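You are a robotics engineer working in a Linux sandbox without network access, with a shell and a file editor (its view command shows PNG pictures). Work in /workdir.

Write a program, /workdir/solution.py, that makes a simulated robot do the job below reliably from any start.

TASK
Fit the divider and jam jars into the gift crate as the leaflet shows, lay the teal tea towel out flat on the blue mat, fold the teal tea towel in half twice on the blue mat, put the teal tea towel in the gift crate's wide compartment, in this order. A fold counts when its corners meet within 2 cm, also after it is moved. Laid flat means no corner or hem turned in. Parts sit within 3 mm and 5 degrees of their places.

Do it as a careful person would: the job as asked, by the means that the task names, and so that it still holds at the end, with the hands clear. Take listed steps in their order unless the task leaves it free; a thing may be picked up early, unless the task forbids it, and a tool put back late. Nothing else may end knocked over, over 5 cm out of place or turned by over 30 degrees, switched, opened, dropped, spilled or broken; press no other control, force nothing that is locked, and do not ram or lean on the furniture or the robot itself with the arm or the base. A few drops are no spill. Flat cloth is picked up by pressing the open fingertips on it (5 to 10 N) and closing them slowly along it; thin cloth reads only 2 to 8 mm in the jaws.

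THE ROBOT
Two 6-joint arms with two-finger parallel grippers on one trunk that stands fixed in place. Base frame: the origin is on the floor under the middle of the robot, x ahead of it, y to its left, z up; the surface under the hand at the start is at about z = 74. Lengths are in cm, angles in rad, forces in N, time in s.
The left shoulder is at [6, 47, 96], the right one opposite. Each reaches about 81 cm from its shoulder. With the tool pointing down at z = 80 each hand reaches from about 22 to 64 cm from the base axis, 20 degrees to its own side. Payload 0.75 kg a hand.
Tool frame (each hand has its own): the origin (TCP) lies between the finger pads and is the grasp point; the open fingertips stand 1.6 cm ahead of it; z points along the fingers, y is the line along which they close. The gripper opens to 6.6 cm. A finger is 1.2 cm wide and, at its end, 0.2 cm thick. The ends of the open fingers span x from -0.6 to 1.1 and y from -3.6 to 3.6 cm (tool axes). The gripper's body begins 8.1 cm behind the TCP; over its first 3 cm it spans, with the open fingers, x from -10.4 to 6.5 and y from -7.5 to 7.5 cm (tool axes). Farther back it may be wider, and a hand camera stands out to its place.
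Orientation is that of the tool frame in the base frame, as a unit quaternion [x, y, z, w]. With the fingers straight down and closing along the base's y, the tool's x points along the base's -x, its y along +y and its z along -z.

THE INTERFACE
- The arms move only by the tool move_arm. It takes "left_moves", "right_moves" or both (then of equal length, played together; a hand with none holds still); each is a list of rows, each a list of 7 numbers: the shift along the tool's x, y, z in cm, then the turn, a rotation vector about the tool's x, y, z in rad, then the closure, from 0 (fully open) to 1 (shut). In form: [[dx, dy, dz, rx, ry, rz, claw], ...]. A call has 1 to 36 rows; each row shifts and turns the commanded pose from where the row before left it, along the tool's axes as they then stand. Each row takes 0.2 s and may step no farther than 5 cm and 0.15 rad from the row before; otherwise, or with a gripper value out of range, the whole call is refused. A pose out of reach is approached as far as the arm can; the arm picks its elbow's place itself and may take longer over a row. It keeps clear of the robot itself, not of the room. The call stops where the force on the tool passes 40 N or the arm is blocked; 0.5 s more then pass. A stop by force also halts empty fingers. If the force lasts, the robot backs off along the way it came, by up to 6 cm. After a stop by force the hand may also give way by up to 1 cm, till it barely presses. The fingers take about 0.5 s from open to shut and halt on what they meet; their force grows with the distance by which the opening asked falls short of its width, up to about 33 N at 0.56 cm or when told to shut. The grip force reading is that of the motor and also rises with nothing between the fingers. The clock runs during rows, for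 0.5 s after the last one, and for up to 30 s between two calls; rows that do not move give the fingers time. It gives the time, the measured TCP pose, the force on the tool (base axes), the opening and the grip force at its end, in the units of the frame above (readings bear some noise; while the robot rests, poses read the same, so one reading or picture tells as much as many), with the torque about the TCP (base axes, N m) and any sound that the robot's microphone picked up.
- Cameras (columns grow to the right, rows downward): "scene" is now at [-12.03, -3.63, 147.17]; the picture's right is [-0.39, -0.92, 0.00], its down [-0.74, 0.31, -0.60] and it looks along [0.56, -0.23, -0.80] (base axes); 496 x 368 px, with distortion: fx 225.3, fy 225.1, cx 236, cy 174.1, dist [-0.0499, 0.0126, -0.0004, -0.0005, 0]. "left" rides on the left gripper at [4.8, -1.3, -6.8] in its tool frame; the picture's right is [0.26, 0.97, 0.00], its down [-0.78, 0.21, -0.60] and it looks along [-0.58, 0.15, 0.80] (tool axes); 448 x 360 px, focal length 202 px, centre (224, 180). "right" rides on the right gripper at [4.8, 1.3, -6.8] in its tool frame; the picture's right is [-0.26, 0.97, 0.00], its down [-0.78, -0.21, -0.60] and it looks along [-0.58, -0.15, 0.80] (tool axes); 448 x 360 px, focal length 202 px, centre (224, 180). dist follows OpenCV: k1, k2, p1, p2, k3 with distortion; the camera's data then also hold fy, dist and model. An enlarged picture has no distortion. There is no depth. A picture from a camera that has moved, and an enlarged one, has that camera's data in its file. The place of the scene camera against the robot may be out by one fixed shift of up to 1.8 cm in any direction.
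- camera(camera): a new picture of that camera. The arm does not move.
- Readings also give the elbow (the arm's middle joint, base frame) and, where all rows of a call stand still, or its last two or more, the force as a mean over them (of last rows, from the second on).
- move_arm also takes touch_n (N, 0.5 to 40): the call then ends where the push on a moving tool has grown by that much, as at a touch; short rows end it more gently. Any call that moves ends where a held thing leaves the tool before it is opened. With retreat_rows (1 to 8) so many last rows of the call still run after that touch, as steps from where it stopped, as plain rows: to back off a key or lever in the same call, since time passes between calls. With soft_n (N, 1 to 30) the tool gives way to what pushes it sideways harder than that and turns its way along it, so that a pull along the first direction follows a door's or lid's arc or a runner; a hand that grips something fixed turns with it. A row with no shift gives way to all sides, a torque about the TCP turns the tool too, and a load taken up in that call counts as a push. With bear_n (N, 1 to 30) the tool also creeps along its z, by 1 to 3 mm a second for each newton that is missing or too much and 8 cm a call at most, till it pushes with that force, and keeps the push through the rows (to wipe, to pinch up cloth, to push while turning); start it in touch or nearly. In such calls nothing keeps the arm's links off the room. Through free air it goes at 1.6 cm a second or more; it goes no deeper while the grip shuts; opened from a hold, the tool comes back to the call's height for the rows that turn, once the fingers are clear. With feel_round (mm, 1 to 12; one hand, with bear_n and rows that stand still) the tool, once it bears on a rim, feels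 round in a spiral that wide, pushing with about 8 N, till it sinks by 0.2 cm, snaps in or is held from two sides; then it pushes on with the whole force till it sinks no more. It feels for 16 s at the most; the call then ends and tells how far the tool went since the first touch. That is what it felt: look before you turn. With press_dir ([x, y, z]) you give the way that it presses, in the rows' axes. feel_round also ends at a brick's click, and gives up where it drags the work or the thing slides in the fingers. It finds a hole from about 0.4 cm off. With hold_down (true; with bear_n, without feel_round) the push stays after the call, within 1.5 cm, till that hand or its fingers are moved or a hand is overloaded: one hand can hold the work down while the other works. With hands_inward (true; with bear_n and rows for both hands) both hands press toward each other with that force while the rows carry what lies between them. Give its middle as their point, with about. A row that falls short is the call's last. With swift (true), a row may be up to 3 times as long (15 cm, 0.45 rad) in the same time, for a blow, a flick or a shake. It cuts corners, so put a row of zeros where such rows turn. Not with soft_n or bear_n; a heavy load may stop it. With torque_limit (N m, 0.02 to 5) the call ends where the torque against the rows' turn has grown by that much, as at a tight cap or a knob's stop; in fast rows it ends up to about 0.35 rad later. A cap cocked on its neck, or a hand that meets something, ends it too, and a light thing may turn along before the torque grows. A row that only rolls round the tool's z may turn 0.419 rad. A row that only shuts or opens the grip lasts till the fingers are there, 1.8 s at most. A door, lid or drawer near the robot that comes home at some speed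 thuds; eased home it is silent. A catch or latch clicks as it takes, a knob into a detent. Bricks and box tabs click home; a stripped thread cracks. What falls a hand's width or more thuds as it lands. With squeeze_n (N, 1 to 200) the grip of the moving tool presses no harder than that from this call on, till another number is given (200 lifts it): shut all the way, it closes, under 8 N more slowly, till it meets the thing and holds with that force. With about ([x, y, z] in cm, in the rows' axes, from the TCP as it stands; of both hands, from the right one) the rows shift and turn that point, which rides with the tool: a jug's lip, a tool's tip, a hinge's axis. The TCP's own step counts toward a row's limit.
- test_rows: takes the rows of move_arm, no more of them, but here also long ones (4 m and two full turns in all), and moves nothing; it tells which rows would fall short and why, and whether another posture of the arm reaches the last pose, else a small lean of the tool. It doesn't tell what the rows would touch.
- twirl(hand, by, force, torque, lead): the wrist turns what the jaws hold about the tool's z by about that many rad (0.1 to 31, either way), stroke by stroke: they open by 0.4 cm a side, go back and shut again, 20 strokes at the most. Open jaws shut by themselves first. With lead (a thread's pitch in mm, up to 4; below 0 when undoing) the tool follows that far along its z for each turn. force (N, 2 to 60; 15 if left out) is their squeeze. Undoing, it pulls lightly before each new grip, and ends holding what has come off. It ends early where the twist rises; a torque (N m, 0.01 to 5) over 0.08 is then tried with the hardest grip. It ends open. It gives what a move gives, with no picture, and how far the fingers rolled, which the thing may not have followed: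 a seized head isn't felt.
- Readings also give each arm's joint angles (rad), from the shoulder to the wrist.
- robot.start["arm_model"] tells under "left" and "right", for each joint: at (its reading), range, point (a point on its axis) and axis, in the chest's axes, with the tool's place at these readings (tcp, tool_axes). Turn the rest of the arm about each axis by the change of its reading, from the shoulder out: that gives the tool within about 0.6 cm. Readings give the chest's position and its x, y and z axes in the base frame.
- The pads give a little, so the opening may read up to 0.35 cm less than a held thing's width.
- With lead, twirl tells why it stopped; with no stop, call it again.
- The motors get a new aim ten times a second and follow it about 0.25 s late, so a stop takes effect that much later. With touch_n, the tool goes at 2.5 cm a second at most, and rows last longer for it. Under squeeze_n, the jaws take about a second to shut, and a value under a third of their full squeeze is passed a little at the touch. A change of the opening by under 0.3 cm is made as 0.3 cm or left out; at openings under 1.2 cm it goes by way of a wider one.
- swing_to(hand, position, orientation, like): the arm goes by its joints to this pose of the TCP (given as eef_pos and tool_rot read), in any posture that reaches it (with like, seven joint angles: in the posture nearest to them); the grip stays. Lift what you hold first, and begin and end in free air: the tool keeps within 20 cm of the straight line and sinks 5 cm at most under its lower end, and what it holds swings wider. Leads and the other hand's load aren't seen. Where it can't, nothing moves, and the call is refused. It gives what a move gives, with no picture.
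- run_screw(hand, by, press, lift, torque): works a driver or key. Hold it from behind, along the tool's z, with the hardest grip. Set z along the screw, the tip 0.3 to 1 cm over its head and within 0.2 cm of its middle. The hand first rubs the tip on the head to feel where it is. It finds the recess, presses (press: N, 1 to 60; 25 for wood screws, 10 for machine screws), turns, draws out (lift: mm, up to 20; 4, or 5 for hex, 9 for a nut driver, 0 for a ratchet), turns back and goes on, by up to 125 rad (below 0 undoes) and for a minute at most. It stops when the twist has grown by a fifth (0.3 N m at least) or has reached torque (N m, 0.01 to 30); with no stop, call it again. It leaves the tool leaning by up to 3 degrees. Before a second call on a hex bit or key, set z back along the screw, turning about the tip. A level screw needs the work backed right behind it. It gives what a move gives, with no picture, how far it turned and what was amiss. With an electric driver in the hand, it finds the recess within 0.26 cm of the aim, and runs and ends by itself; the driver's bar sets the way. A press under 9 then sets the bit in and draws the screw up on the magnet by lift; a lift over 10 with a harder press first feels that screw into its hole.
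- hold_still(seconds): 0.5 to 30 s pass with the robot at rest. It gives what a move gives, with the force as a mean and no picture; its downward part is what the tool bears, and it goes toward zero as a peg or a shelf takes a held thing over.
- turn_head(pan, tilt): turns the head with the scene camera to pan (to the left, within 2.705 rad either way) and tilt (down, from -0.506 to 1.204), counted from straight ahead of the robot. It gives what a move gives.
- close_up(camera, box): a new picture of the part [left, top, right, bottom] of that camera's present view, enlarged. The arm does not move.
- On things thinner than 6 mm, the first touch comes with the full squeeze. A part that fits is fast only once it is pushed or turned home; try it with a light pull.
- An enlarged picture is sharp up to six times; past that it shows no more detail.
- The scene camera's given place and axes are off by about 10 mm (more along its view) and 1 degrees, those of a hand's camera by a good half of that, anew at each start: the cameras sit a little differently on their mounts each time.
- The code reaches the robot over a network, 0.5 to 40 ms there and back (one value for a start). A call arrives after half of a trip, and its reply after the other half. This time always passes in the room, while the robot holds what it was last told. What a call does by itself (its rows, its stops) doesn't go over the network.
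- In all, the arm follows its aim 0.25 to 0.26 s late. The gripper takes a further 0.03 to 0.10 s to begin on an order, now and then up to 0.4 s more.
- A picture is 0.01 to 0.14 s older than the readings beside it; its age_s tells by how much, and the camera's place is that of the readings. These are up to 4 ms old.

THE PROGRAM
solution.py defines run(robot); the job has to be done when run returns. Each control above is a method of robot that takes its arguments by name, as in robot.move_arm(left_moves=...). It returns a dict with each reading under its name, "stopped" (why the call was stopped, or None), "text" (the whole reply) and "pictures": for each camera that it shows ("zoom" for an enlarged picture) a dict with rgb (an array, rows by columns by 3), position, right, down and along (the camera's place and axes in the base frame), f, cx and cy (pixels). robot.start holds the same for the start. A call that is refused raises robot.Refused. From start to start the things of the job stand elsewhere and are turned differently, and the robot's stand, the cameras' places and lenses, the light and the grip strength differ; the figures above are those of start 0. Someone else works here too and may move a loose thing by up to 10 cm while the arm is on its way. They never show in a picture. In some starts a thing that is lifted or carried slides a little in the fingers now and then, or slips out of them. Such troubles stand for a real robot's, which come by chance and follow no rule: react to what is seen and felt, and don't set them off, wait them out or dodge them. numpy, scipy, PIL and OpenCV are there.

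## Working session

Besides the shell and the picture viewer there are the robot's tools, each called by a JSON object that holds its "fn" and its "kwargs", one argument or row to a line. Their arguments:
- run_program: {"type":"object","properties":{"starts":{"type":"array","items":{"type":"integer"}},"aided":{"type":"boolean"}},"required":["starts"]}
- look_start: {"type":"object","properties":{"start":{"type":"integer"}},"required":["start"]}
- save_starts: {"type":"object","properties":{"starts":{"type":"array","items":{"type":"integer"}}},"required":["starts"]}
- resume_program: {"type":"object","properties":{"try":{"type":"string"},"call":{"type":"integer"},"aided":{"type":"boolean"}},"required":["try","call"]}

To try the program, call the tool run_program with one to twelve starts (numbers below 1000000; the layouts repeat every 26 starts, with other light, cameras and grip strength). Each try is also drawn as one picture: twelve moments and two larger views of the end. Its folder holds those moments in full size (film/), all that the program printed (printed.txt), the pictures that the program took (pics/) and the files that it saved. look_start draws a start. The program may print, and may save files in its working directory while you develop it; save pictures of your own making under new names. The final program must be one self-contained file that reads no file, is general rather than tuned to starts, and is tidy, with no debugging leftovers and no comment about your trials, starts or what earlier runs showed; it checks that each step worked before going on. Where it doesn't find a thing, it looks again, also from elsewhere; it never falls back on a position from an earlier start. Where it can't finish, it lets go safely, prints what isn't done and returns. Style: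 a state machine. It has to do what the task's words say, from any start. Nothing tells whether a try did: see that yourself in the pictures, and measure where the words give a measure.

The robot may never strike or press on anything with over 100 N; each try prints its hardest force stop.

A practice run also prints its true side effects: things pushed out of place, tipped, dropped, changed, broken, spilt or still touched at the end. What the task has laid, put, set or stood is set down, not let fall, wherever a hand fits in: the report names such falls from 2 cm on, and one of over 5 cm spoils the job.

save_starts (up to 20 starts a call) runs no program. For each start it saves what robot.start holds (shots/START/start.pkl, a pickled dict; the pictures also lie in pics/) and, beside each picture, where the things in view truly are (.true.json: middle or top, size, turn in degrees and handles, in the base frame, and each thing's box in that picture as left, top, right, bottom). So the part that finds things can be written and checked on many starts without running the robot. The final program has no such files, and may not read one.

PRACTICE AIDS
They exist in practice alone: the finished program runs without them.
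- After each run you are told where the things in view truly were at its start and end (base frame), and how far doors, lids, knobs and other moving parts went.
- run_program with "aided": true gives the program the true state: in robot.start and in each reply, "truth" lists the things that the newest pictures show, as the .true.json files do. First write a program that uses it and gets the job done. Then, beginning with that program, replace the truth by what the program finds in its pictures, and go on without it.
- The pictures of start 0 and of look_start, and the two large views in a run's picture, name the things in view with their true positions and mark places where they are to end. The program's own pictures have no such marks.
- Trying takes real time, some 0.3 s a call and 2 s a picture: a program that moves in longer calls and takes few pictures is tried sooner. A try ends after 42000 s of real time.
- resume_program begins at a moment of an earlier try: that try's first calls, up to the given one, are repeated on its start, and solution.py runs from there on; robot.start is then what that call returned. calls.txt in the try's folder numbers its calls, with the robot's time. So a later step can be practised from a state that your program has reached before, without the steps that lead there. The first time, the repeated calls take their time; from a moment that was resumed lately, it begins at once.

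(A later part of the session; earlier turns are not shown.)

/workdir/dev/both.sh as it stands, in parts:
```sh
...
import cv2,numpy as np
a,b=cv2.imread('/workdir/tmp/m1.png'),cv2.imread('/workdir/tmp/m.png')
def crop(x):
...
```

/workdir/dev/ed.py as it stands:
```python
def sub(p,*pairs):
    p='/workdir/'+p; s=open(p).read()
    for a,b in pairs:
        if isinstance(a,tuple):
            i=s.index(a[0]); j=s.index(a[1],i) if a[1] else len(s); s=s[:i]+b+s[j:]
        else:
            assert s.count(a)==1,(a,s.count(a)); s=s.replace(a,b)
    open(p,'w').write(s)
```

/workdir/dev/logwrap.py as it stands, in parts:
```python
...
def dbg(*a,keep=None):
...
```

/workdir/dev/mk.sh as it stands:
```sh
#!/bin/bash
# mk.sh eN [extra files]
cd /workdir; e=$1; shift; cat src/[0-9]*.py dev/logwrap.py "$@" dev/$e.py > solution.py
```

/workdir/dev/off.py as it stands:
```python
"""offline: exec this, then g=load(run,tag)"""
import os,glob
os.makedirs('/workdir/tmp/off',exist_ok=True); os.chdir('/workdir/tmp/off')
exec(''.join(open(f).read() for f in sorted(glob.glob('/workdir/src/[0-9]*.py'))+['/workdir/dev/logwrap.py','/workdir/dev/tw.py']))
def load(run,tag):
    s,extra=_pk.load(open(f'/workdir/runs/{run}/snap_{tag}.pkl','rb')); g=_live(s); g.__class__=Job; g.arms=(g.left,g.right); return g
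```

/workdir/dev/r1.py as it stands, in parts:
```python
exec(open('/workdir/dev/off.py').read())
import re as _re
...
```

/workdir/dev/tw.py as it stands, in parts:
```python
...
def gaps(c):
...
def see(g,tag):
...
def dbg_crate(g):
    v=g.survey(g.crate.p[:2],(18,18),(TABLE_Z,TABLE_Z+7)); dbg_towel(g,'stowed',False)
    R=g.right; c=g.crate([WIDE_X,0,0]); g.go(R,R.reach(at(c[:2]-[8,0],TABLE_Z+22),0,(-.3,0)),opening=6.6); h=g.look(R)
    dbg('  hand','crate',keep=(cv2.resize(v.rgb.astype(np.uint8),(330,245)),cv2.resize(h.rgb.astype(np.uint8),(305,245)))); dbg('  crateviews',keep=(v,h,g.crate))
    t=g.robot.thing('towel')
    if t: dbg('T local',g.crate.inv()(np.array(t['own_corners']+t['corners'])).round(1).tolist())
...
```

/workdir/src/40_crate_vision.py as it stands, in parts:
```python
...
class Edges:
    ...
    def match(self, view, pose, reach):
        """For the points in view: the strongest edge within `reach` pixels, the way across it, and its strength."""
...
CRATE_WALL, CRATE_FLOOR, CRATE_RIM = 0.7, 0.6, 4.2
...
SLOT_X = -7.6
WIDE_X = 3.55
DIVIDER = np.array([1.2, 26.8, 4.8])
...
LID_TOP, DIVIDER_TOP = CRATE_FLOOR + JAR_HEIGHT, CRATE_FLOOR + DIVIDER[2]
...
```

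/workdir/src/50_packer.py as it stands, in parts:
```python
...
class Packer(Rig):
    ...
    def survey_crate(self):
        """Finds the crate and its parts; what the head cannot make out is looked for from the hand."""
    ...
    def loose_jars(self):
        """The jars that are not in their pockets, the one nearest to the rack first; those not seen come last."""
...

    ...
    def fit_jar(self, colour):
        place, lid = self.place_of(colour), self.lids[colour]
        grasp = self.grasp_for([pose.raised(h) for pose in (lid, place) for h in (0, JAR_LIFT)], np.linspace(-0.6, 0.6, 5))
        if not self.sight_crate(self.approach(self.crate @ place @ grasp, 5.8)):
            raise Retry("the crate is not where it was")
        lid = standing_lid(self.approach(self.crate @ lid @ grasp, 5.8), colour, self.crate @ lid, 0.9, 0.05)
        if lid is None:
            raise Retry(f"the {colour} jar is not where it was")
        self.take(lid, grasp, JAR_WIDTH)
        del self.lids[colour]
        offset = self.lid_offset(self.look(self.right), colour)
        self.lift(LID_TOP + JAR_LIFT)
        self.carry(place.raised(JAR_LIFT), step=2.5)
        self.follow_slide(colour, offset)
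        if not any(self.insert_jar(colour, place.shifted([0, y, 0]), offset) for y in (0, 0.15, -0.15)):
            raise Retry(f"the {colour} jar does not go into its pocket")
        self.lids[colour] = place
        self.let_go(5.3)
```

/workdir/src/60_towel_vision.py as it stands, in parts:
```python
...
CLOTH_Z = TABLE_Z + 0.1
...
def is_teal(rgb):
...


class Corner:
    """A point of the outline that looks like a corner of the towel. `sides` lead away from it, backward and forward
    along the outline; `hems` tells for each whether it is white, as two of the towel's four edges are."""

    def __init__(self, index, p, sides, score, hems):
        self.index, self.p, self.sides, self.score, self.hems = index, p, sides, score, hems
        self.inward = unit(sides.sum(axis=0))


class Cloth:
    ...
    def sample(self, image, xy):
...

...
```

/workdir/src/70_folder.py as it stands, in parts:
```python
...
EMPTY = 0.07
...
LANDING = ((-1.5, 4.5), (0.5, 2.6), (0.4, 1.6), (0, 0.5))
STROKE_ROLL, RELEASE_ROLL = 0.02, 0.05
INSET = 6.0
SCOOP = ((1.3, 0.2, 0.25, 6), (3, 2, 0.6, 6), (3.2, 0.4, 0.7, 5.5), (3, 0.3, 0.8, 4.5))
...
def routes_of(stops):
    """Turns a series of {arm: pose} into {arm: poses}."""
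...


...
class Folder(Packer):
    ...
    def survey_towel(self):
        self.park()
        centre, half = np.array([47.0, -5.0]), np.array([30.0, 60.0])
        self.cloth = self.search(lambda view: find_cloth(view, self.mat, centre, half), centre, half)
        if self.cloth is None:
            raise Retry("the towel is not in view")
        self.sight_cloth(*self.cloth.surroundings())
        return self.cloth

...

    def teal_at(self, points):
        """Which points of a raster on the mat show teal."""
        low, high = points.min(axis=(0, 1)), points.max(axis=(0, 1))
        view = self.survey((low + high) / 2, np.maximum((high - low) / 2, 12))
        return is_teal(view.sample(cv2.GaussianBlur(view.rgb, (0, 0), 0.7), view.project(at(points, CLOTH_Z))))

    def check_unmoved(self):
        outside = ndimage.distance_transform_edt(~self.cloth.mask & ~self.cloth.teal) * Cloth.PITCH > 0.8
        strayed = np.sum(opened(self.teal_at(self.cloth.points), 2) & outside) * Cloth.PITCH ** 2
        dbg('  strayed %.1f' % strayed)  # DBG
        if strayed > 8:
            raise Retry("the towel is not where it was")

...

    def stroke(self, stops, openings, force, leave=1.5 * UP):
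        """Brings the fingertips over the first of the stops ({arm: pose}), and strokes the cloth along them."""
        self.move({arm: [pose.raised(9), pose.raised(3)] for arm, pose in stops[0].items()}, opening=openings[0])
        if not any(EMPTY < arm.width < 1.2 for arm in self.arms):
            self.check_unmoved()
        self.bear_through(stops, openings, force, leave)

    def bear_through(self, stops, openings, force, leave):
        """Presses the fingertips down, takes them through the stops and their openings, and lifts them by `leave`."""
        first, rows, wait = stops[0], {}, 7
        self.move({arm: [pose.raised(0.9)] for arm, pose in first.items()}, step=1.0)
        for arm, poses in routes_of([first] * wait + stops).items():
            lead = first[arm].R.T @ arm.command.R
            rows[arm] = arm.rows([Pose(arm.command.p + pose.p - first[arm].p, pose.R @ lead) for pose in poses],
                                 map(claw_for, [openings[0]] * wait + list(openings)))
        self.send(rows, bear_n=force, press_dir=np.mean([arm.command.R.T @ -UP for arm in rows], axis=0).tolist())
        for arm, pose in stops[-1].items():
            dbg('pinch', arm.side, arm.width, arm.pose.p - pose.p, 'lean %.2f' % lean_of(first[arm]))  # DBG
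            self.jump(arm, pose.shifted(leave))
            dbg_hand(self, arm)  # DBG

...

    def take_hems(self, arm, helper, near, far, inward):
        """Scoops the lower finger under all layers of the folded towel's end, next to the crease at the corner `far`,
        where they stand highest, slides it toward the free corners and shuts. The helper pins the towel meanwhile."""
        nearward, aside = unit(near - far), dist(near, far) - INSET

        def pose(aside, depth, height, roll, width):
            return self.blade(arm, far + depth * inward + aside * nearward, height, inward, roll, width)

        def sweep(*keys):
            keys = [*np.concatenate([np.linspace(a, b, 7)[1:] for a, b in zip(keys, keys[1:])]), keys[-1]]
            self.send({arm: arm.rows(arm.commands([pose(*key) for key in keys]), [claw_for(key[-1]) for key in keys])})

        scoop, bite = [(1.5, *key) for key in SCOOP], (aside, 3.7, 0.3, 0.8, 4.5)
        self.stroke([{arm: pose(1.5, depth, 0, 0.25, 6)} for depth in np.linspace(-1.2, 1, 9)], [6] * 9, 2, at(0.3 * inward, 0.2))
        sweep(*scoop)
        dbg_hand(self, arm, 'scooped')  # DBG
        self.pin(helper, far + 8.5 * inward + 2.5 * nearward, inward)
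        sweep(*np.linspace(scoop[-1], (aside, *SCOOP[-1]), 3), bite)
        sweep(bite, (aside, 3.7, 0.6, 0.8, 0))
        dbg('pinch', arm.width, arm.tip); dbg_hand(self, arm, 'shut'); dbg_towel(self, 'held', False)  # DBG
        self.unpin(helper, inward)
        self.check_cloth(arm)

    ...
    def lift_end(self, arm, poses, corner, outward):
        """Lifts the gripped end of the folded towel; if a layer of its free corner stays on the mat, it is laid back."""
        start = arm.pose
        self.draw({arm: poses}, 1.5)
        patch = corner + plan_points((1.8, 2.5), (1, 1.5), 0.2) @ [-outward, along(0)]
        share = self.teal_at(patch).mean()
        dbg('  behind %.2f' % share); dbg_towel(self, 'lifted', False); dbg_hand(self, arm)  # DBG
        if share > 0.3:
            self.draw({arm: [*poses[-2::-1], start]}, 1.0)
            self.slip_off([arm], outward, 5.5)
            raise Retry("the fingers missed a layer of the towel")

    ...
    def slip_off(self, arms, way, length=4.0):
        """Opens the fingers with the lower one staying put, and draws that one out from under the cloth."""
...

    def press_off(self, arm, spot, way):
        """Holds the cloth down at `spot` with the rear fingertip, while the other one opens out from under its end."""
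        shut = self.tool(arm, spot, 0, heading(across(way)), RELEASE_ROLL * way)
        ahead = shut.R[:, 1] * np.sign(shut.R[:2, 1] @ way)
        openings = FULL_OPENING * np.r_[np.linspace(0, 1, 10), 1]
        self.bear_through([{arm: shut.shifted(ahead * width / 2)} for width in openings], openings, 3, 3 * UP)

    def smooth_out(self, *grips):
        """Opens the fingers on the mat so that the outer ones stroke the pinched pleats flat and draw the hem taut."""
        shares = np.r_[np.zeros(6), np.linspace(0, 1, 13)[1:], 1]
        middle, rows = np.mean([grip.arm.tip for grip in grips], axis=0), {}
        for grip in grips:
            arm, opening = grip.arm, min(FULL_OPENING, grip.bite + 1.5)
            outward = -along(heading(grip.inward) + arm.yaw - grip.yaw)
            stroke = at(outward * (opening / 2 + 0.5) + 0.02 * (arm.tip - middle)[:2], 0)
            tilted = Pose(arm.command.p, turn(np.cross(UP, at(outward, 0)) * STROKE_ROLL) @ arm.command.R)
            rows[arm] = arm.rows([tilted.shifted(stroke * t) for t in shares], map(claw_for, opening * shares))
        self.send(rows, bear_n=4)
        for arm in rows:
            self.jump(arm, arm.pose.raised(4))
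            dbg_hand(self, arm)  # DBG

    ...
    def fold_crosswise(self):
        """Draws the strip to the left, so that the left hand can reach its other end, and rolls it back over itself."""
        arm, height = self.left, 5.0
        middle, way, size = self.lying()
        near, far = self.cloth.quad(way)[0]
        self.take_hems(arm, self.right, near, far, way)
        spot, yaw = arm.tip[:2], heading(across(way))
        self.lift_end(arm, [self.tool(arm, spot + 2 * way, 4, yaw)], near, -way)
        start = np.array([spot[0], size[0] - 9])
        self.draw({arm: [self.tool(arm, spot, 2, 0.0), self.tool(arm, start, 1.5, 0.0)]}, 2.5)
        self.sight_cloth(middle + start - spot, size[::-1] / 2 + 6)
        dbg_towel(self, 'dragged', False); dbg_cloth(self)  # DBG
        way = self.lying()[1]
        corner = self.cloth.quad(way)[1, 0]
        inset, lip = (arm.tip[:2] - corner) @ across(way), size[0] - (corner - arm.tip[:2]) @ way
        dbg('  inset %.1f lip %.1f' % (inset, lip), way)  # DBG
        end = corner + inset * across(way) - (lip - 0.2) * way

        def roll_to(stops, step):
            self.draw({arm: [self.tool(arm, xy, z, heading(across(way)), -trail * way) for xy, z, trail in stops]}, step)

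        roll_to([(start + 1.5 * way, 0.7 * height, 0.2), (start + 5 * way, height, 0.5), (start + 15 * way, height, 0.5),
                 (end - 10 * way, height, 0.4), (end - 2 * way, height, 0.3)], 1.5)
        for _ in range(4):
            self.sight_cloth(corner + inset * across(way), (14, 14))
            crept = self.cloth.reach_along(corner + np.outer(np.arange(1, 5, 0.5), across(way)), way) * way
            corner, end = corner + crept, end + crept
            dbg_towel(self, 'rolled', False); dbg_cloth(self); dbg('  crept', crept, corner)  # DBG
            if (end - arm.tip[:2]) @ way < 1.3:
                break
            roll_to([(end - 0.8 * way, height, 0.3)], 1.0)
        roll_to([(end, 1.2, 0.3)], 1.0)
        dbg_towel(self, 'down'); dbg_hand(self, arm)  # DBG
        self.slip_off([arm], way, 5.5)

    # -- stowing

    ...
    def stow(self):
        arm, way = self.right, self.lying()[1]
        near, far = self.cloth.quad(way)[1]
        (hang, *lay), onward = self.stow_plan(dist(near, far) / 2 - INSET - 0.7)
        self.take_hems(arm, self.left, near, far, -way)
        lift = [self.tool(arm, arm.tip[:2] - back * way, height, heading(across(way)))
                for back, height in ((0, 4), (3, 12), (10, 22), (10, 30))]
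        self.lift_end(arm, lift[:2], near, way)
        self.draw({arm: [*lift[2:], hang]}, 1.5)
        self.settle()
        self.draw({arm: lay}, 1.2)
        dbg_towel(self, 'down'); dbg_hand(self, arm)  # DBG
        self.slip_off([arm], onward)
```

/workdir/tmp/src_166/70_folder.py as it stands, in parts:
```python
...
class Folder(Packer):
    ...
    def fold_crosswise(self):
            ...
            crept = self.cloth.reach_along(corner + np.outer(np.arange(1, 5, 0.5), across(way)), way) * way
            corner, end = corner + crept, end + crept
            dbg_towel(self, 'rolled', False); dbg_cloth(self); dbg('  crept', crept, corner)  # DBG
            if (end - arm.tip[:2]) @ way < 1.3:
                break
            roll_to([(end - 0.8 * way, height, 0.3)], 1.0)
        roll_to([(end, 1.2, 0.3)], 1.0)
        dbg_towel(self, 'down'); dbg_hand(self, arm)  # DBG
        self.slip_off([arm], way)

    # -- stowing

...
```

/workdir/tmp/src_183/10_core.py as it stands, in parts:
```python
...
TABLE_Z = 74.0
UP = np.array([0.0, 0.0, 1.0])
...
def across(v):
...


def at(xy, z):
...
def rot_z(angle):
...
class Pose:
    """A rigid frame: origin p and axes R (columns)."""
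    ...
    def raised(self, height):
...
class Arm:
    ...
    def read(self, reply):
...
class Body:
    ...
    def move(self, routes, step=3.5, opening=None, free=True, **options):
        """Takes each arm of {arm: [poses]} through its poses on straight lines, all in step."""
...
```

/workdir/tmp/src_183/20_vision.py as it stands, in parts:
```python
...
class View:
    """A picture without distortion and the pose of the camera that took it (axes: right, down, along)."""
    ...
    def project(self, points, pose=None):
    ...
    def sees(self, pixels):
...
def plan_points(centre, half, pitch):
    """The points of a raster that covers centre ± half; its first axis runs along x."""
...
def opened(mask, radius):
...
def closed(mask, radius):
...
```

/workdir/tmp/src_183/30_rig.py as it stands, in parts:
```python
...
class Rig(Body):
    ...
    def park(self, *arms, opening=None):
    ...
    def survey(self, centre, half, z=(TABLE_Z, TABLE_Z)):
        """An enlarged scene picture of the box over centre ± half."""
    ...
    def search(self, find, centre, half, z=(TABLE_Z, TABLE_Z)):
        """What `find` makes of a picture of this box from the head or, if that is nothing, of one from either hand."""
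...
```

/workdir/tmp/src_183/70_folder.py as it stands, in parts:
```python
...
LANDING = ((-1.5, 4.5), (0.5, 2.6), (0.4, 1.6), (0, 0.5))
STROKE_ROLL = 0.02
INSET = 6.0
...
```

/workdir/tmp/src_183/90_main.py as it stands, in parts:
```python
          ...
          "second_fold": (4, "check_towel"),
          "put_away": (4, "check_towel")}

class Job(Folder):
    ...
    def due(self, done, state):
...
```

```bash
cd /workdir && cat > dev/hs.py <<'E'
"""hs.py STATE TAGREGEX cols scale RUN...: hand views with that tag after the state's entry"""
import sys,pickle,re,cv2,numpy as np
state,rx,cols,sc=sys.argv[1:5]; cols=int(cols); sc=float(sc); ims=[]
for run in sys.argv[5:]:
    st=[]; cur=''
    for l in open(f'/workdir/runs/{run}/dbg.txt'):
        if l.startswith('STATE'): cur=l.split()[1]
        if l.startswith('  hand'): st.append(cur)
    f=open(f'/workdir/runs/{run}/keep.pkl','rb'); n=0
    while True:
        try: tag,k=pickle.load(f)
        except EOFError: break
        if tag.startswith('  hand'):
            if re.match(state,st[n]) and re.search(rx,tag):
                im=cv2.resize(np.hstack(k),None,fx=sc,fy=sc,interpolation=cv2.INTER_AREA); cv2.putText(im,run.split('start')[1]+tag[6:],(2,13),0,.5,(255,0,0),2); ims.append(im)
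            n+=1
while len(ims)%cols: ims.append(0*ims[0])
cv2.imwrite('/workdir/tmp/m.png',np.vstack([np.hstack(ims[i:i+cols]) for i in range(0,len(ims),cols)])[...,::-1])
E
python3 dev/hs.py second 'scooped|shut' 2 0.85 185_start16 185_start17 185_start22 185_start9
```

```text
(no output)
```

View /workdir/tmp/m.png

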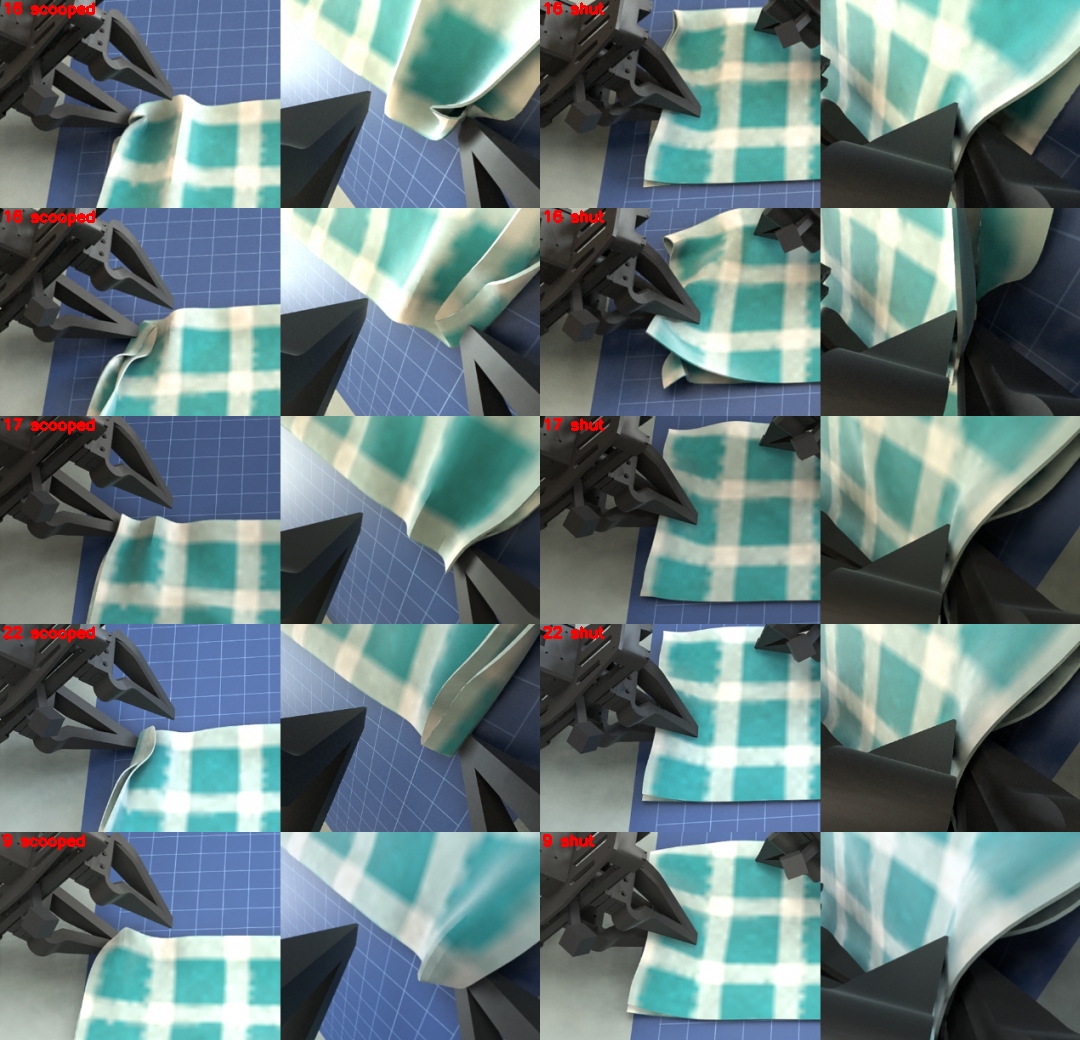

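```bash
cd /workdir && python3 - <<'E'
exec(open('/workdir/dev/ed.py').read())
sub('src/70_folder.py',
(('''    def press_off(''','''    def smooth_out(self'''),''),
('''STROKE_ROLL, RELEASE_ROLL = 0.02, 0.05''','''STROKE_ROLL = 0.02'''),
(('''    def stroke(self''','''        for arm, poses in routes_of([first] * wait'''),
'''    def stroke(self, stops, openings, force, leave=1.5 * UP):
        """Presses the fingertips on the cloth and takes them through the stops ({arm: pose}) and their openings."""
        first, rows, wait = stops[0], {}, 7
        self.move({arm: [pose.raised(9), pose.raised(3)] for arm, pose in first.items()}, opening=openings[0])
        if not any(EMPTY < arm.width < 1.2 for arm in self.arms):
            self.check_unmoved()
        self.move({arm: [pose.raised(0.9)] for arm, pose in first.items()}, step=1.0)
'''),
('def take_hems(self, arm, helper, near, far, inward):','def take_hems(self, arm, helper, near, far, inward, bite):'),
('''        scoop, bite = [(1.5, *key) for key in SCOOP], (aside, 3.7, 0.3, 0.8, 4.5)''','''        scoop, ready = [(1.5, *key) for key in SCOOP], (aside, bite, 0.3, 0.8, 4.5)'''),
('''3), bite)
        sweep(bite, (aside, 3.7, 0.6, 0.8, 0))''','''3), ready)
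        sweep(ready, (aside, bite, 0.6, 0.8, 0))'''),
('self.take_hems(arm, self.right, near, far, way)',"self.take_hems(arm, self.right, near, far, way, getattr(self, 'bite', 1.8))"),
('self.take_hems(arm, self.left, near, far, -way)','self.take_hems(arm, self.left, near, far, -way, 3.7)'),
('''size[0] - 9])''','''size[0] - 7])'''),
('''        self.slip_off([arm], way, 5.5)

    # -- stowing''','''        self.slip_off([arm], way)

    # -- stowing'''))
E
printf "185_start22 254 g.until='put_away'\n185_start17 288 g.until='put_away'\n" > tmp/run; bash dev/mk.sh res dev/tw.py
cat > dev/f3.sh <<'E'
#!/bin/bash
for d in /workdir/runs/$1*; do echo == ${d##*/}; sed -n '/STATE second_fold/,/STATE put_away/p' $d/dbg.txt | grep -E "^T [0-9]+ (see|down|dragged)|inset|RETRY|^pinch 0|crept" | sed -E 's/ w .* open [0-9.]+ / /; s/box \[\[[^]]*\], \[[^]]*\], \[[^]]*\], \[[^]]*\]\]//; s/, /,/g; /see/!s/ gaps.*//' ; done
E
```

```text
(no output)
```

{"fn": "resume_program", "kwargs": {
  "try": "185_start22",
  "call": 254,
  "aided": true
}}

```text
start 22: the program ran to its end; ended at 436 s after 42 calls; force stops 0; side effects: none; picture: runs/187_start22/film.png
truly, at the start (base frame, cm): crate divider middle [41.5, -48.3, 77.0], turned 91.0 degrees; strawberry jam jar middle [36.9, -36.6, 78.0], turned 91.0 degrees; quince jam jar middle [32.7, -43.1, 78.0], turned 91.0 degrees; gooseberry jam jar middle [45.9, -36.4, 78.0], turned 91.0 degrees; rhubarb jam jar middle [50.3, -42.9, 78.0], turned 91.0 degrees; blackberry jam jar middle [41.5, -43.0, 78.0], turned 91.0 degrees; teal tea towel middle [42.3, 21.4, 75.4], its own corners [[56.6, 10.0, 74.1], [62.8, 26.0, 74.1], [23.8, 15.1, 74.1], [35.0, 8.0, 74.1]], 37% lying open; blue mat top [45.0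, -7.0, 74.0], turned -90.0 degrees; gift crate middle [41.5, -45.8, 76.1], turned 91.0 degrees
truly, at the end (base frame, cm): crate divider middle [41.5, -53.7, 77.0], turned 91.0 degrees; strawberry jam jar middle [52.3, -57.1, 78.0], turned 91.0 degrees; quince jam jar middle [47.0, -57.3, 78.0], turned 91.0 degrees; gooseberry jam jar middle [41.6, -57.4, 78.0], turned 91.0 degrees; rhubarb jam jar middle [36.4, -57.3, 78.0], turned 91.0 degrees; blackberry jam jar middle [31.2, -57.6, 78.0], turned 90.0 degrees; teal tea towel middle [36.7, 6.3, 74.4], its own corners [[28.9, -4.4, 74.6], [29.1, -5.1, 74.4], [28.8, -4.0, 74.3], [28.5, -4.2, 74.1]], 27% lying open; blue mat top [45.0, -7.0, 74.0], turned -90.0 degrees; gift crate's wide compartment top [41.5, -42.6, 74.6], turned 91.0 degrees; gift crate middle [41.5, -46.2, 76.1], turned 91.0 degrees
```

{"fn": "resume_program", "kwargs": {
  "try": "185_start17",
  "call": 288,
  "aided": true
}}

```text
start 17: the program ran to its end; ended at 467 s after 42 calls; force stops 0; side effects: none; picture: runs/188_start17/film.png
truly, at the start (base frame, cm): crate divider middle [43.0, -48.0, 77.0], turned -90.0 degrees; strawberry jam jar middle [47.5, -59.8, 78.0], turned -90.0 degrees; quince jam jar middle [51.8, -53.3, 78.0], turned -90.0 degrees; gooseberry jam jar middle [38.5, -59.8, 78.0], turned -90.0 degrees; rhubarb jam jar middle [34.2, -53.3, 78.0], turned -90.0 degrees; blackberry jam jar middle [43.0, -53.3, 78.0], turned -90.0 degrees; teal tea towel middle [42.7, 16.1, 75.4], its own corners [[50.3, -0.6, 74.1], [63.0, 10.9, 74.1], [23.4, 18.5, 74.1], [29.5, 7.2, 74.1]], 37% lying open; blue mat top [45.0, -7.0, 74.0], turned -90.0 degrees; gift crate's wide compartment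 top [43.0, -54.1, 74.6], turned -90.0 degrees; gift crate middle [43.0, -50.5, 76.1], turned -90.0 degrees
truly, at the end (base frame, cm): crate divider middle [43.0, -42.8, 77.0], turned -90.0 degrees; strawberry jam jar middle [32.6, -39.1, 78.0], turned -90.0 degrees; quince jam jar middle [37.9, -39.2, 78.0], turned -90.0 degrees; gooseberry jam jar middle [43.1, -39.1, 78.0], turned -90.0 degrees; rhubarb jam jar middle [48.3, -39.1, 78.0], turned -90.0 degrees; blackberry jam jar middle [53.6, -39.2, 78.0], turned -90.0 degrees; teal tea towel middle [39.0, 7.4, 74.3], its own corners [[32.0, -3.8, 74.9], [32.3, -4.1, 74.4], [31.5, -3.3, 74.3], [31.5, -3.1, 74.1]], 26% lying open; blue mat top [45.0, -7.0, 74.0], turned -90.0 degrees; gift crate's wide compartment top [43.1, -53.9, 74.6], turned -90.0 degrees; gift crate middle [43.1, -50.3, 76.1], turned -90.0 degrees
```

```bash
cd /workdir; bash dev/f3.sh '18[78]'
```

```text
== 187_start22
pinch 0.29 [35.83 16.32 74.82]
T 29 dragged [[30.0,40.5,76.8],[30.5,40.2,77.1],[28.8,-3.6,74.3],[28.6,-3.9,74.1]]
  inset 6.3 lip 3.3 [-0.02 -1.  ]
  crept [0.01 0.3 ] [28.67 -3.47]
  crept [0. 0.] [28.67 -3.47]
T 35 down  [[29.4,-3.3,76.4],[30.0,-3.8,76.4],[28.9,-3.3,74.3],[28.6,-3.5,74.1]]
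T 42 see  [[28.9,-4.4,74.6],[29.1,-5.1,74.4],[28.8,-4.0,74.3],[28.5,-4.2,74.1]] gaps [0.8,0.4,0.7,1.1,0.5,1.1]
== 188_start17
pinch 0.25 [36.34 16.39 74.73]
T 29 dragged [[30.7,40.2,77.2],[30.8,40.0,77.1],[31.1,-4.0,74.3],[31.2,-3.8,74.1]]
  inset 6.4 lip 3.4 [ 0.03 -1.  ]
  crept [-0.01  0.2 ] [31.18 -3.64]
  crept [-0.  0.] [31.18 -3.64]
T 35 down  [[33.0,0.6,78.2],[33.5,-4.0,75.7],[32.1,-3.8,74.3],[32.1,-3.6,74.1]]
T 42 see  [[32.0,-3.8,74.9],[32.3,-4.1,74.4],[31.5,-3.3,74.3],[31.5,-3.1,74.1]] gaps [0.7,0.3,1.2,1.1,0.9,1.3]
```

```bash
cd /workdir && python3 - <<'E'
exec(open('/workdir/dev/ed.py').read())
sub('src/70_folder.py',('end = corner + inset * across(way) - (lip - 0.2) * way','end = corner + (inset - 0.3) * across(way) - (lip + 0.4) * way'),("getattr(self, 'bite', 1.8)","1.8"))
import glob,re
for d in sorted(glob.glob('runs/185_*')+glob.glob('runs/168_*')):
    s=''
    for l in open(d+'/dbg.txt'):
        if l.startswith('take'): s+=' |'
        if l.startswith('over'): o=[float(x) for x in re.findall(r'-?\d+\.\d*',l)]
        if l.startswith('jar '): s+=' %s(%.2f,%.2f,%.1f)'%(l[4],*o)
    print(d[5:],s[2:].replace('0.','.'))
E
```

```text
168_start0  | T(.02,-.09,1.8) | T(.04,.06,1.6) | T(-.03,.02,1.8) | T(.04,.01,1.6) | T(.04,.07,1.5)
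168_start1  | T(-.01,-.04,1.8) | T(.05,-.01,1.6) | T(-.02,.09,1.8) | T(-.01,-.03,1.6) | T(.01,.04,1.6)
168_start10  | T(-.09,.09,1.8) | T(-.02,.05,1.6) | T(-.01,-.03,1.7) | T(-.06,.03,1.8) | T(.06,-.06,1.7)
168_start11  | T(-.02,.04,1.6) | T(.12,.12,1.7) | F(-.24,.02,1.9) T(.07,.11,1.7) | F(-.15,-.13,1.9) T(.23,.18,1.6) | F(-.07,.10,1.9) F(-.09,.13,1.9) F(.02,-.14,2.0) | T(.11,.14,1.8)
168_start12  | F(-.02,.04,1.7) F(.08,.12,1.8) T(.06,-.26,1.4) | T(-.07,.01,1.6) | T(.06,-.01,1.6) | T(.02,-.07,1.7) | T(.00,-.16,1.7)
168_start2  | | T(.08,.07,1.6) | | | | T(.13,.18,1.7) | T(-.03,.12,1.9) | T(.04,.03,1.6) | T(.09,.29,1.5)
168_start3  | T(-.01,-.02,1.6) | T(.08,-.00,1.7) | T(.01,.05,1.8) | T(-.08,.09,1.5) | T(.11,.01,1.6)
168_start4  | T(.05,.01,1.7) | T(.01,.01,1.7) | F(-.05,.01,1.8) F(.00,.15,1.9) T(-.09,-.15,1.8) | F(.05,-.03,1.8) F(.01,.08,1.9) T(-.00,-.13,1.6) | F(.05,.04,1.8) F(.07,.12,1.9) T(-.06,-.23,1.6)
168_start5  | T(.03,-.00,1.7) | T(-.02,-.06,1.8) | F(-.03,.07,1.9) F(.17,.23,2.0) T(.03,-.15,1.6) | T(-.16,-.04,1.8) | T(-.06,-.01,1.8)
168_start6  | T(-.01,.09,1.6) | T(.12,-.00,1.7) | F(.01,-.04,1.8) T(-.01,.11,1.6) | T(.04,.12,1.7) | F(.07,-.12,1.8) T(.10,.11,1.8)
168_start7  | F(-.08,-.01,1.8) F(.12,.15,2.0) T(-.23,-.08,1.9) | | T(.00,.08,1.7) | F(.03,.10,1.8) T(-.11,.08,1.6) | T(-.10,-.02,1.8) | T(-.11,.05,1.7)
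168_start8  | |
185_start13  | T(-.15,-.02,1.9) | T(-.15,-.04,1.8) | T(.15,.04,1.8) | T(-.17,.06,1.7) | T(-.05,-.04,1.6)
185_start14  | T(.01,.06,1.6) | T(.03,.01,1.7) | F(.01,-.00,1.8) F(-.05,.14,1.9) T(-.06,-.19,1.7) | | T(-.04,-.02,1.6) | T(.09,.04,1.7)
185_start15  | T(-.06,.04,1.7) | T(-.18,.04,1.7) | T(-.08,.01,1.7) | T(-.04,-.04,1.7) | F(.06,-.12,1.9) T(.04,.18,1.8)
185_start16  | F(-.02,.18,1.9) F(-.09,.17,1.9) T(-.01,.02,1.6) | F(.13,.10,1.8) F(-.13,.17,1.9) T(.06,-.13,1.6) | T(-.07,.09,1.7) | T(-.07,-.10,1.6) | T(-.14,-.01,1.6)
185_start17  | F(-.06,.08,1.8) F(-.06,.24,1.9) T(.09,-.16,1.6) | F(-.10,-.02,1.8) F(.03,.25,1.9) T(-.06,-.10,1.8) | T(-.01,.06,1.7) | T(.00,-.01,1.7) | F(-.09,.10,1.9) F(-.05,.28,2.0) T(.01,-.21,1.7)
185_start18  | T(-.02,-.01,1.7) | T(.04,.02,1.7) | F(.09,.04,2.0) T(-.01,-.31,1.4) | T(-.04,-.05,1.7) | F(.08,.06,1.9) F(-.01,.08,1.9) T(-.03,-.20,1.7)
185_start19  | T(.07,-.04,1.6) | T(-.04,-.17,1.6) | T(-.04,.07,1.8) | T(.01,.04,1.6) | T(.01,.13,1.6)
185_start20  | T(.07,-.02,1.7) | F(-.12,-.01,1.9) F(.08,.14,1.8) T(.11,.01,1.8) | T(.07,-.01,1.6) | T(.09,.07,1.6) | T(.07,.03,1.7)
185_start21  | T(.06,-.15,1.6) | T(-.08,-.16,1.6) | T(.04,-.06,1.7) | T(-.03,.03,1.7) | F(.10,.07,1.8) F(.02,.18,1.9) T(-.08,-.09,1.8)
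185_start22  | T(.07,-.05,1.7) | T(.03,-.10,1.7) | T(-.07,.01,1.8) | F(-.05,-.09,1.8) T(.02,.14,1.7) | T(-.02,-.04,1.6)
185_start23  | T(-.02,-.04,1.8) | T(.03,-.05,1.7) | T(.03,.01,1.8) | T(-.02,.16,1.7) | T(.00,-.04,1.7)
185_start9  | T(.11,.01,1.6) | T(-.06,-.01,1.7) | T(.03,.01,1.7) | T(.04,.00,1.6) | T(-.09,.12,1.6)
```

```bash
cd /workdir && python3 - <<'E'
exec(open('/workdir/dev/ed.py').read())
sub('src/50_packer.py',('for y in (0, 0.15, -0.15)):','for y in (0, -0.17, 0.17, -0.33)):'))
E
python3 dev/hs.py put crate 3 0.7 185_start{9,13,16,19,22} 168_start{0,2,3,4,6,7,11}
```

```text
(no output)
```

View /workdir/tmp/m.png

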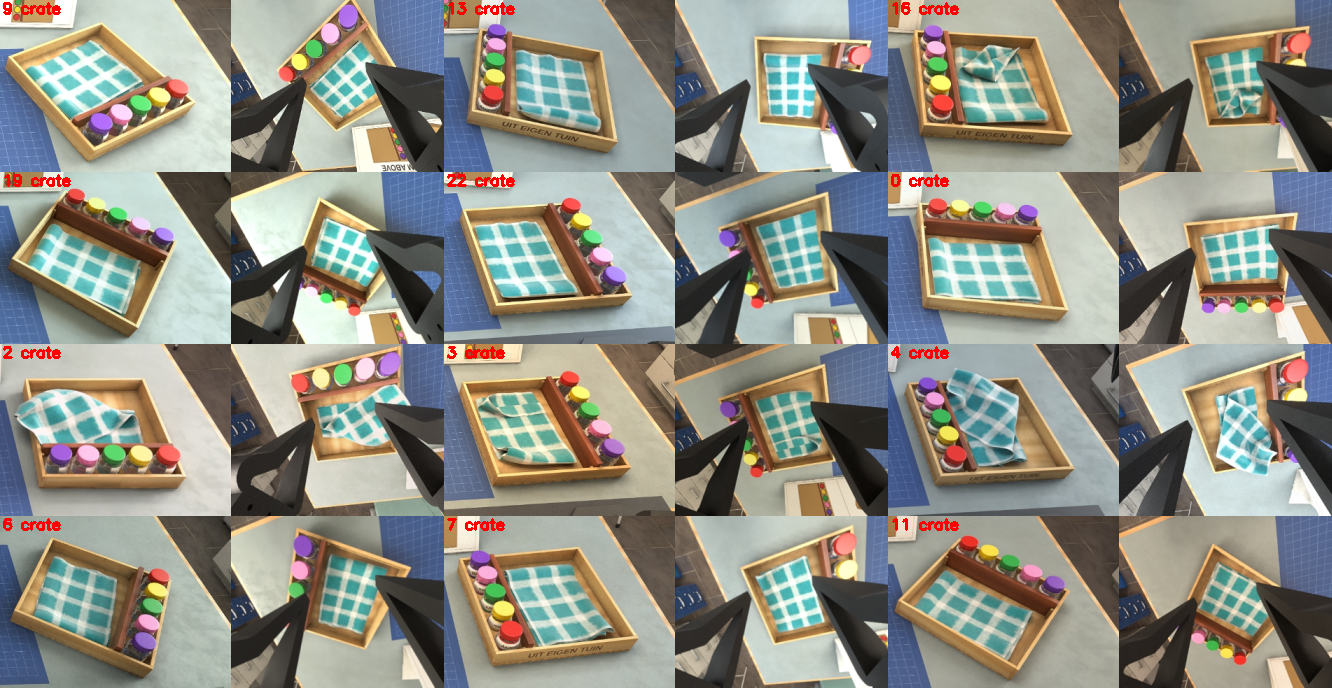

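```bash
cd /workdir && cat >> dev/off.py <<'E'
def keeps(f):
    with open(f,'rb') as h:
        while True:
            try: yield _pk.load(h)
            except EOFError: return
def unpack(d):
    v=View(d); v.clear=d['clear'].astype(np.float32); return v
E
cat > dev/k1.py <<'E'
exec(open('/workdir/dev/off.py').read())
ims=[]
def teal_on(view,pts): 
    px=view.project(pts); return opened(is_teal(view.sample(cv2.GaussianBlur(view.rgb,(0,0),.7),px))&view.sees(px),1)
for f in sorted(glob.glob('/workdir/runs/1[68][58]_start*/keep.pkl')):
    for tag,k in keeps(f):
        if 'crateviews' in tag:
            v=unpack(k[0]); crate=Pose(*k[2]); P=plan_points((WIDE_X,0),(18,20),.2)
            out=np.max(np.abs(P-(WIDE_X,0))-(10.55,13.5),axis=-1)>0.6
            spill=np.sum(teal_on(v,crate(at(P,CRATE_RIM)))&out)*.04
            best=[]
            for a in np.arange(-.2,.21,.02):
                t=teal_on(v,crate(at((P-(WIDE_X,0))@rot_z(a)[:2,:2]+(WIDE_X,0),1.1)))
                m=closed(t,1.6/.2)
                rows=(t.sum(1)>.4*m.sum(1))[:,None]&(t.sum(0)>.4*m.sum(0))
                bad=opened((rows!=t)&m,1)
                best.append((bad.sum()*.04,a,t,m,bad))
            b,a,t,m,bad=min(best,key=lambda x:x[0])
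            print(f[14:26],'spill %.1f area %.0f bad %.1f'%(spill,m.sum()*.04,b),np.ptp(P[m],axis=0))
            im=np.dstack([bad*255,t*200,m*120]).astype(np.uint8); cv2.putText(im,f[23:25],(2,12),0,.5,(255,255,255)); ims.append(im)
while len(ims)%7: ims.append(0*ims[0])
cv2.imwrite('/workdir/tmp/m.png',np.vstack([np.hstack(ims[i:i+7]) for i in range(0,len(ims),7)])[...,::-1])
E
python3 dev/k1.py
```

```text
165_start9/k spill 0.0 area 266 bad 12.7 [16.8 21.4]
168_start0/k spill 0.0 area 253 bad 7.4 [16.6 21.8]
168_start11/ spill 0.0 area 263 bad 6.5 [16.  21.4]
168_start12/ spill 0.0 area 290 bad 4.6 [16.4 22.4]
168_start2/k spill 12.0 area 244 bad 48.1 [18.4 25.4]
168_start3/k spill 0.0 area 236 bad 31.8 [17.  21.2]
168_start4/k spill 16.4 area 299 bad 73.2 [18.2 29.6]
168_start6/k spill 0.0 area 281 bad 3.3 [16. 22.]
168_start7/k spill 0.0 area 252 bad 14.2 [17.8 22. ]
185_start13/ spill 0.0 area 270 bad 10.6 [17.  20.6]
185_start16/ spill 0.0 area 241 bad 39.0 [17.2 22.6]
185_start19/ spill 0.0 area 290 bad 5.4 [16.2 21. ]
185_start22/ spill 0.0 area 313 bad 7.1 [16.8 21.4]
185_start9/k spill 0.0 area 260 bad 2.1 [17.4 21.8]
```

View /workdir/tmp/m.png

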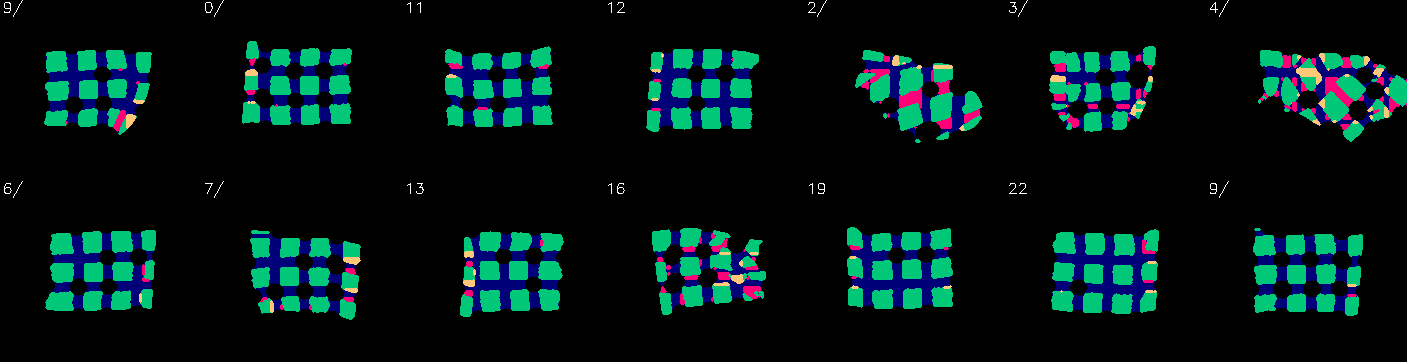

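```bash
cd /workdir && python3 - <<'E'
exec(open('/workdir/dev/ed.py').read())
sub('src/60_towel_vision.py',
('''class Corner:''','''def teal_at(view, points):
    pixels = view.project(points)
    return is_teal(view.sample(cv2.GaussianBlur(view.rgb, (0, 0), 0.7), pixels)) & view.sees(pixels)


def rumpled_share(teal, pitch):
    """The share of the cloth on this raster in which the checks do not keep to straight rows and columns."""
    shares = []
    for angle in range(-12, 13):
        checks = ndimage.rotate(opened(teal, 1), angle, order=0)
        cloth = closed(checks, 1.6 / pitch)
        regular = np.outer(*(checks.sum(axis=k) > 0.4 * cloth.sum(axis=k) for k in (1, 0)))
        shares.append(opened((regular != checks) & cloth, 1).sum() / max(cloth.sum(), 1))
    return min(shares)


class Corner:'''))
sub('src/70_folder.py',
('''    def teal_at(self, points):''','''    def teal_on_mat(self, points):'''),
('''        view = self.survey((low + high) / 2, np.maximum((high - low) / 2, 12))
        return is_teal(view.sample(cv2.GaussianBlur(view.rgb, (0, 0), 0.7), view.project(at(points, CLOTH_Z))))''',
'''        return teal_at(self.survey((low + high) / 2, np.maximum((high - low) / 2, 12)), at(points, CLOTH_Z))'''),
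('self.teal_at(self.cloth.points)','self.teal_on_mat(self.cloth.points)'),
('self.teal_at(patch)','self.teal_on_mat(patch)'),
('''        self.slip_off([arm], onward)
''','''        self.slip_off([arm], onward)

    def shows_stowed_towel(self, view):
        """Whether the towel lies smooth in the wide compartment, with nothing of it over the rim."""
        pitch = 0.2
        points = plan_points((WIDE_X, 0), WIDE_HALF + 6, pitch)
        outside = np.any(np.abs(points - (WIDE_X, 0)) > WIDE_HALF + 0.6, axis=-1)
        on_floor, on_rim = (teal_at(view, self.crate(at(points, z))) for z in (CRATE_FLOOR + 0.5, CRATE_RIM))
        dbg('stowed? %.0f %.1f %.3f' % (on_floor.sum() * 0.04, opened(on_rim & outside, 1).sum() * 0.04, rumpled_share(on_floor, pitch)))  # DBG
        return (on_floor.sum() * pitch ** 2 > 110 and opened(on_rim & outside, 1).sum() * pitch ** 2 < 4
                and rumpled_share(on_floor, pitch) < 0.09)
'''))
sub('src/40_crate_vision.py',('WIDE_X = 3.55','WIDE_X, WIDE_HALF = 3.55, np.array([10.55, 13.5])'))
sub('src/90_main.py',
('''          "put_away": (4, "check_towel")}''','''          "put_away": (4, "check_towel"),
          "check_packed": (3, "check_packed")}'''),
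('''        self.park()
        dbg_crate(self)  # DBG
        return self.due(6, None)
''','''        return "check_packed"

    def check_packed(self):
        self.park()
        self.survey_crate()
        stowed = self.search(self.shows_stowed_towel, self.crate.p[:2], (20, 20), (TABLE_Z, TABLE_Z + LID_TOP))
        dbg_crate(self)  # DBG
        return self.due(1 if self.loose_jars() else 6 if stowed else 5, None)
'''))
E
cat > dev/k1.py <<'E'
exec(open('/workdir/dev/off.py').read())
g=load('185_start9',246)
def dbg(*a): print(*a,end=' ')
for f in sorted(glob.glob('/workdir/runs/1[68][58]_start*/keep.pkl')):
    for tag,k in keeps(f):
        if 'crateviews' in tag: g.crate=Pose(*k[2]); print(f[14:26],g.shows_stowed_towel(unpack(k[0])),g.shows_stowed_towel(unpack(k[1])))
E
python3 dev/k1.py; bash dev/mk.sh full dev/tw.py
```

```text
stowed? 152 0.0 0.049 stowed? 164 0.0 0.005 165_start9/k True True
stowed? 163 0.0 0.030 stowed? 156 0.0 0.005 168_start0/k True True
stowed? 154 0.0 0.031 stowed? 142 0.0 0.004 168_start11/ True True
stowed? 170 0.0 0.013 stowed? 173 0.0 0.000 168_start12/ True True
stowed? 140 11.0 0.199 stowed? 113 0.0 0.225 168_start2/k False False
stowed? 141 0.0 0.131 stowed? 170 0.0 0.090 168_start3/k False False
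stowed? 173 16.1 0.245 stowed? 174 10.5 0.272 168_start4/k False False
stowed? 174 0.0 0.009 stowed? 172 0.0 0.004 168_start6/k True True
stowed? 155 0.0 0.046 stowed? 170 0.0 0.000 168_start7/k True True
stowed? 165 0.0 0.039 stowed? 169 0.0 0.002 185_start13/ True True
stowed? 145 0.0 0.140 stowed? 152 0.0 0.148 185_start16/ False False
stowed? 171 0.0 0.019 stowed? 152 0.0 0.000 185_start19/ True True
stowed? 180 0.0 0.029 stowed? 193 0.0 0.000 185_start22/ True True
stowed? 168 0.0 0.007 stowed? 152 0.0 0.000 185_start9/k True True
```

```bash
cd /workdir && sed -i 's/pitch) < 0.09)/pitch) < 0.07)/' src/70_folder.py && bash dev/mk.sh full dev/tw.py; cat > dev/sum.sh <<'E'
#!/bin/bash
for d in /workdir/runs/$1*; do echo -n "${d##*/}: "; grep -E "^STATE (spread|first|second|put)|RETRY|SLIDE|STOP.*(force|block)|seated False|second look|^T [0-9]+ (see|stowed).*gaps \[[0-9]\.|stowed\?|^pinch 0" $d/dbg.txt | sed -E 's/^T [0-9]+ see.*gaps //; s/^T [0-9]+ stowed.*gaps/END/; s/STATE //; s/, /,/g; s/^pinch ([0-9.]+).*/w\1/' | cut -c1-70 | tr '\n' ';'; echo " jarF=$(grep -c 'jar False' $d/dbg.txt)"; done
E
```

```text
(no output)
```

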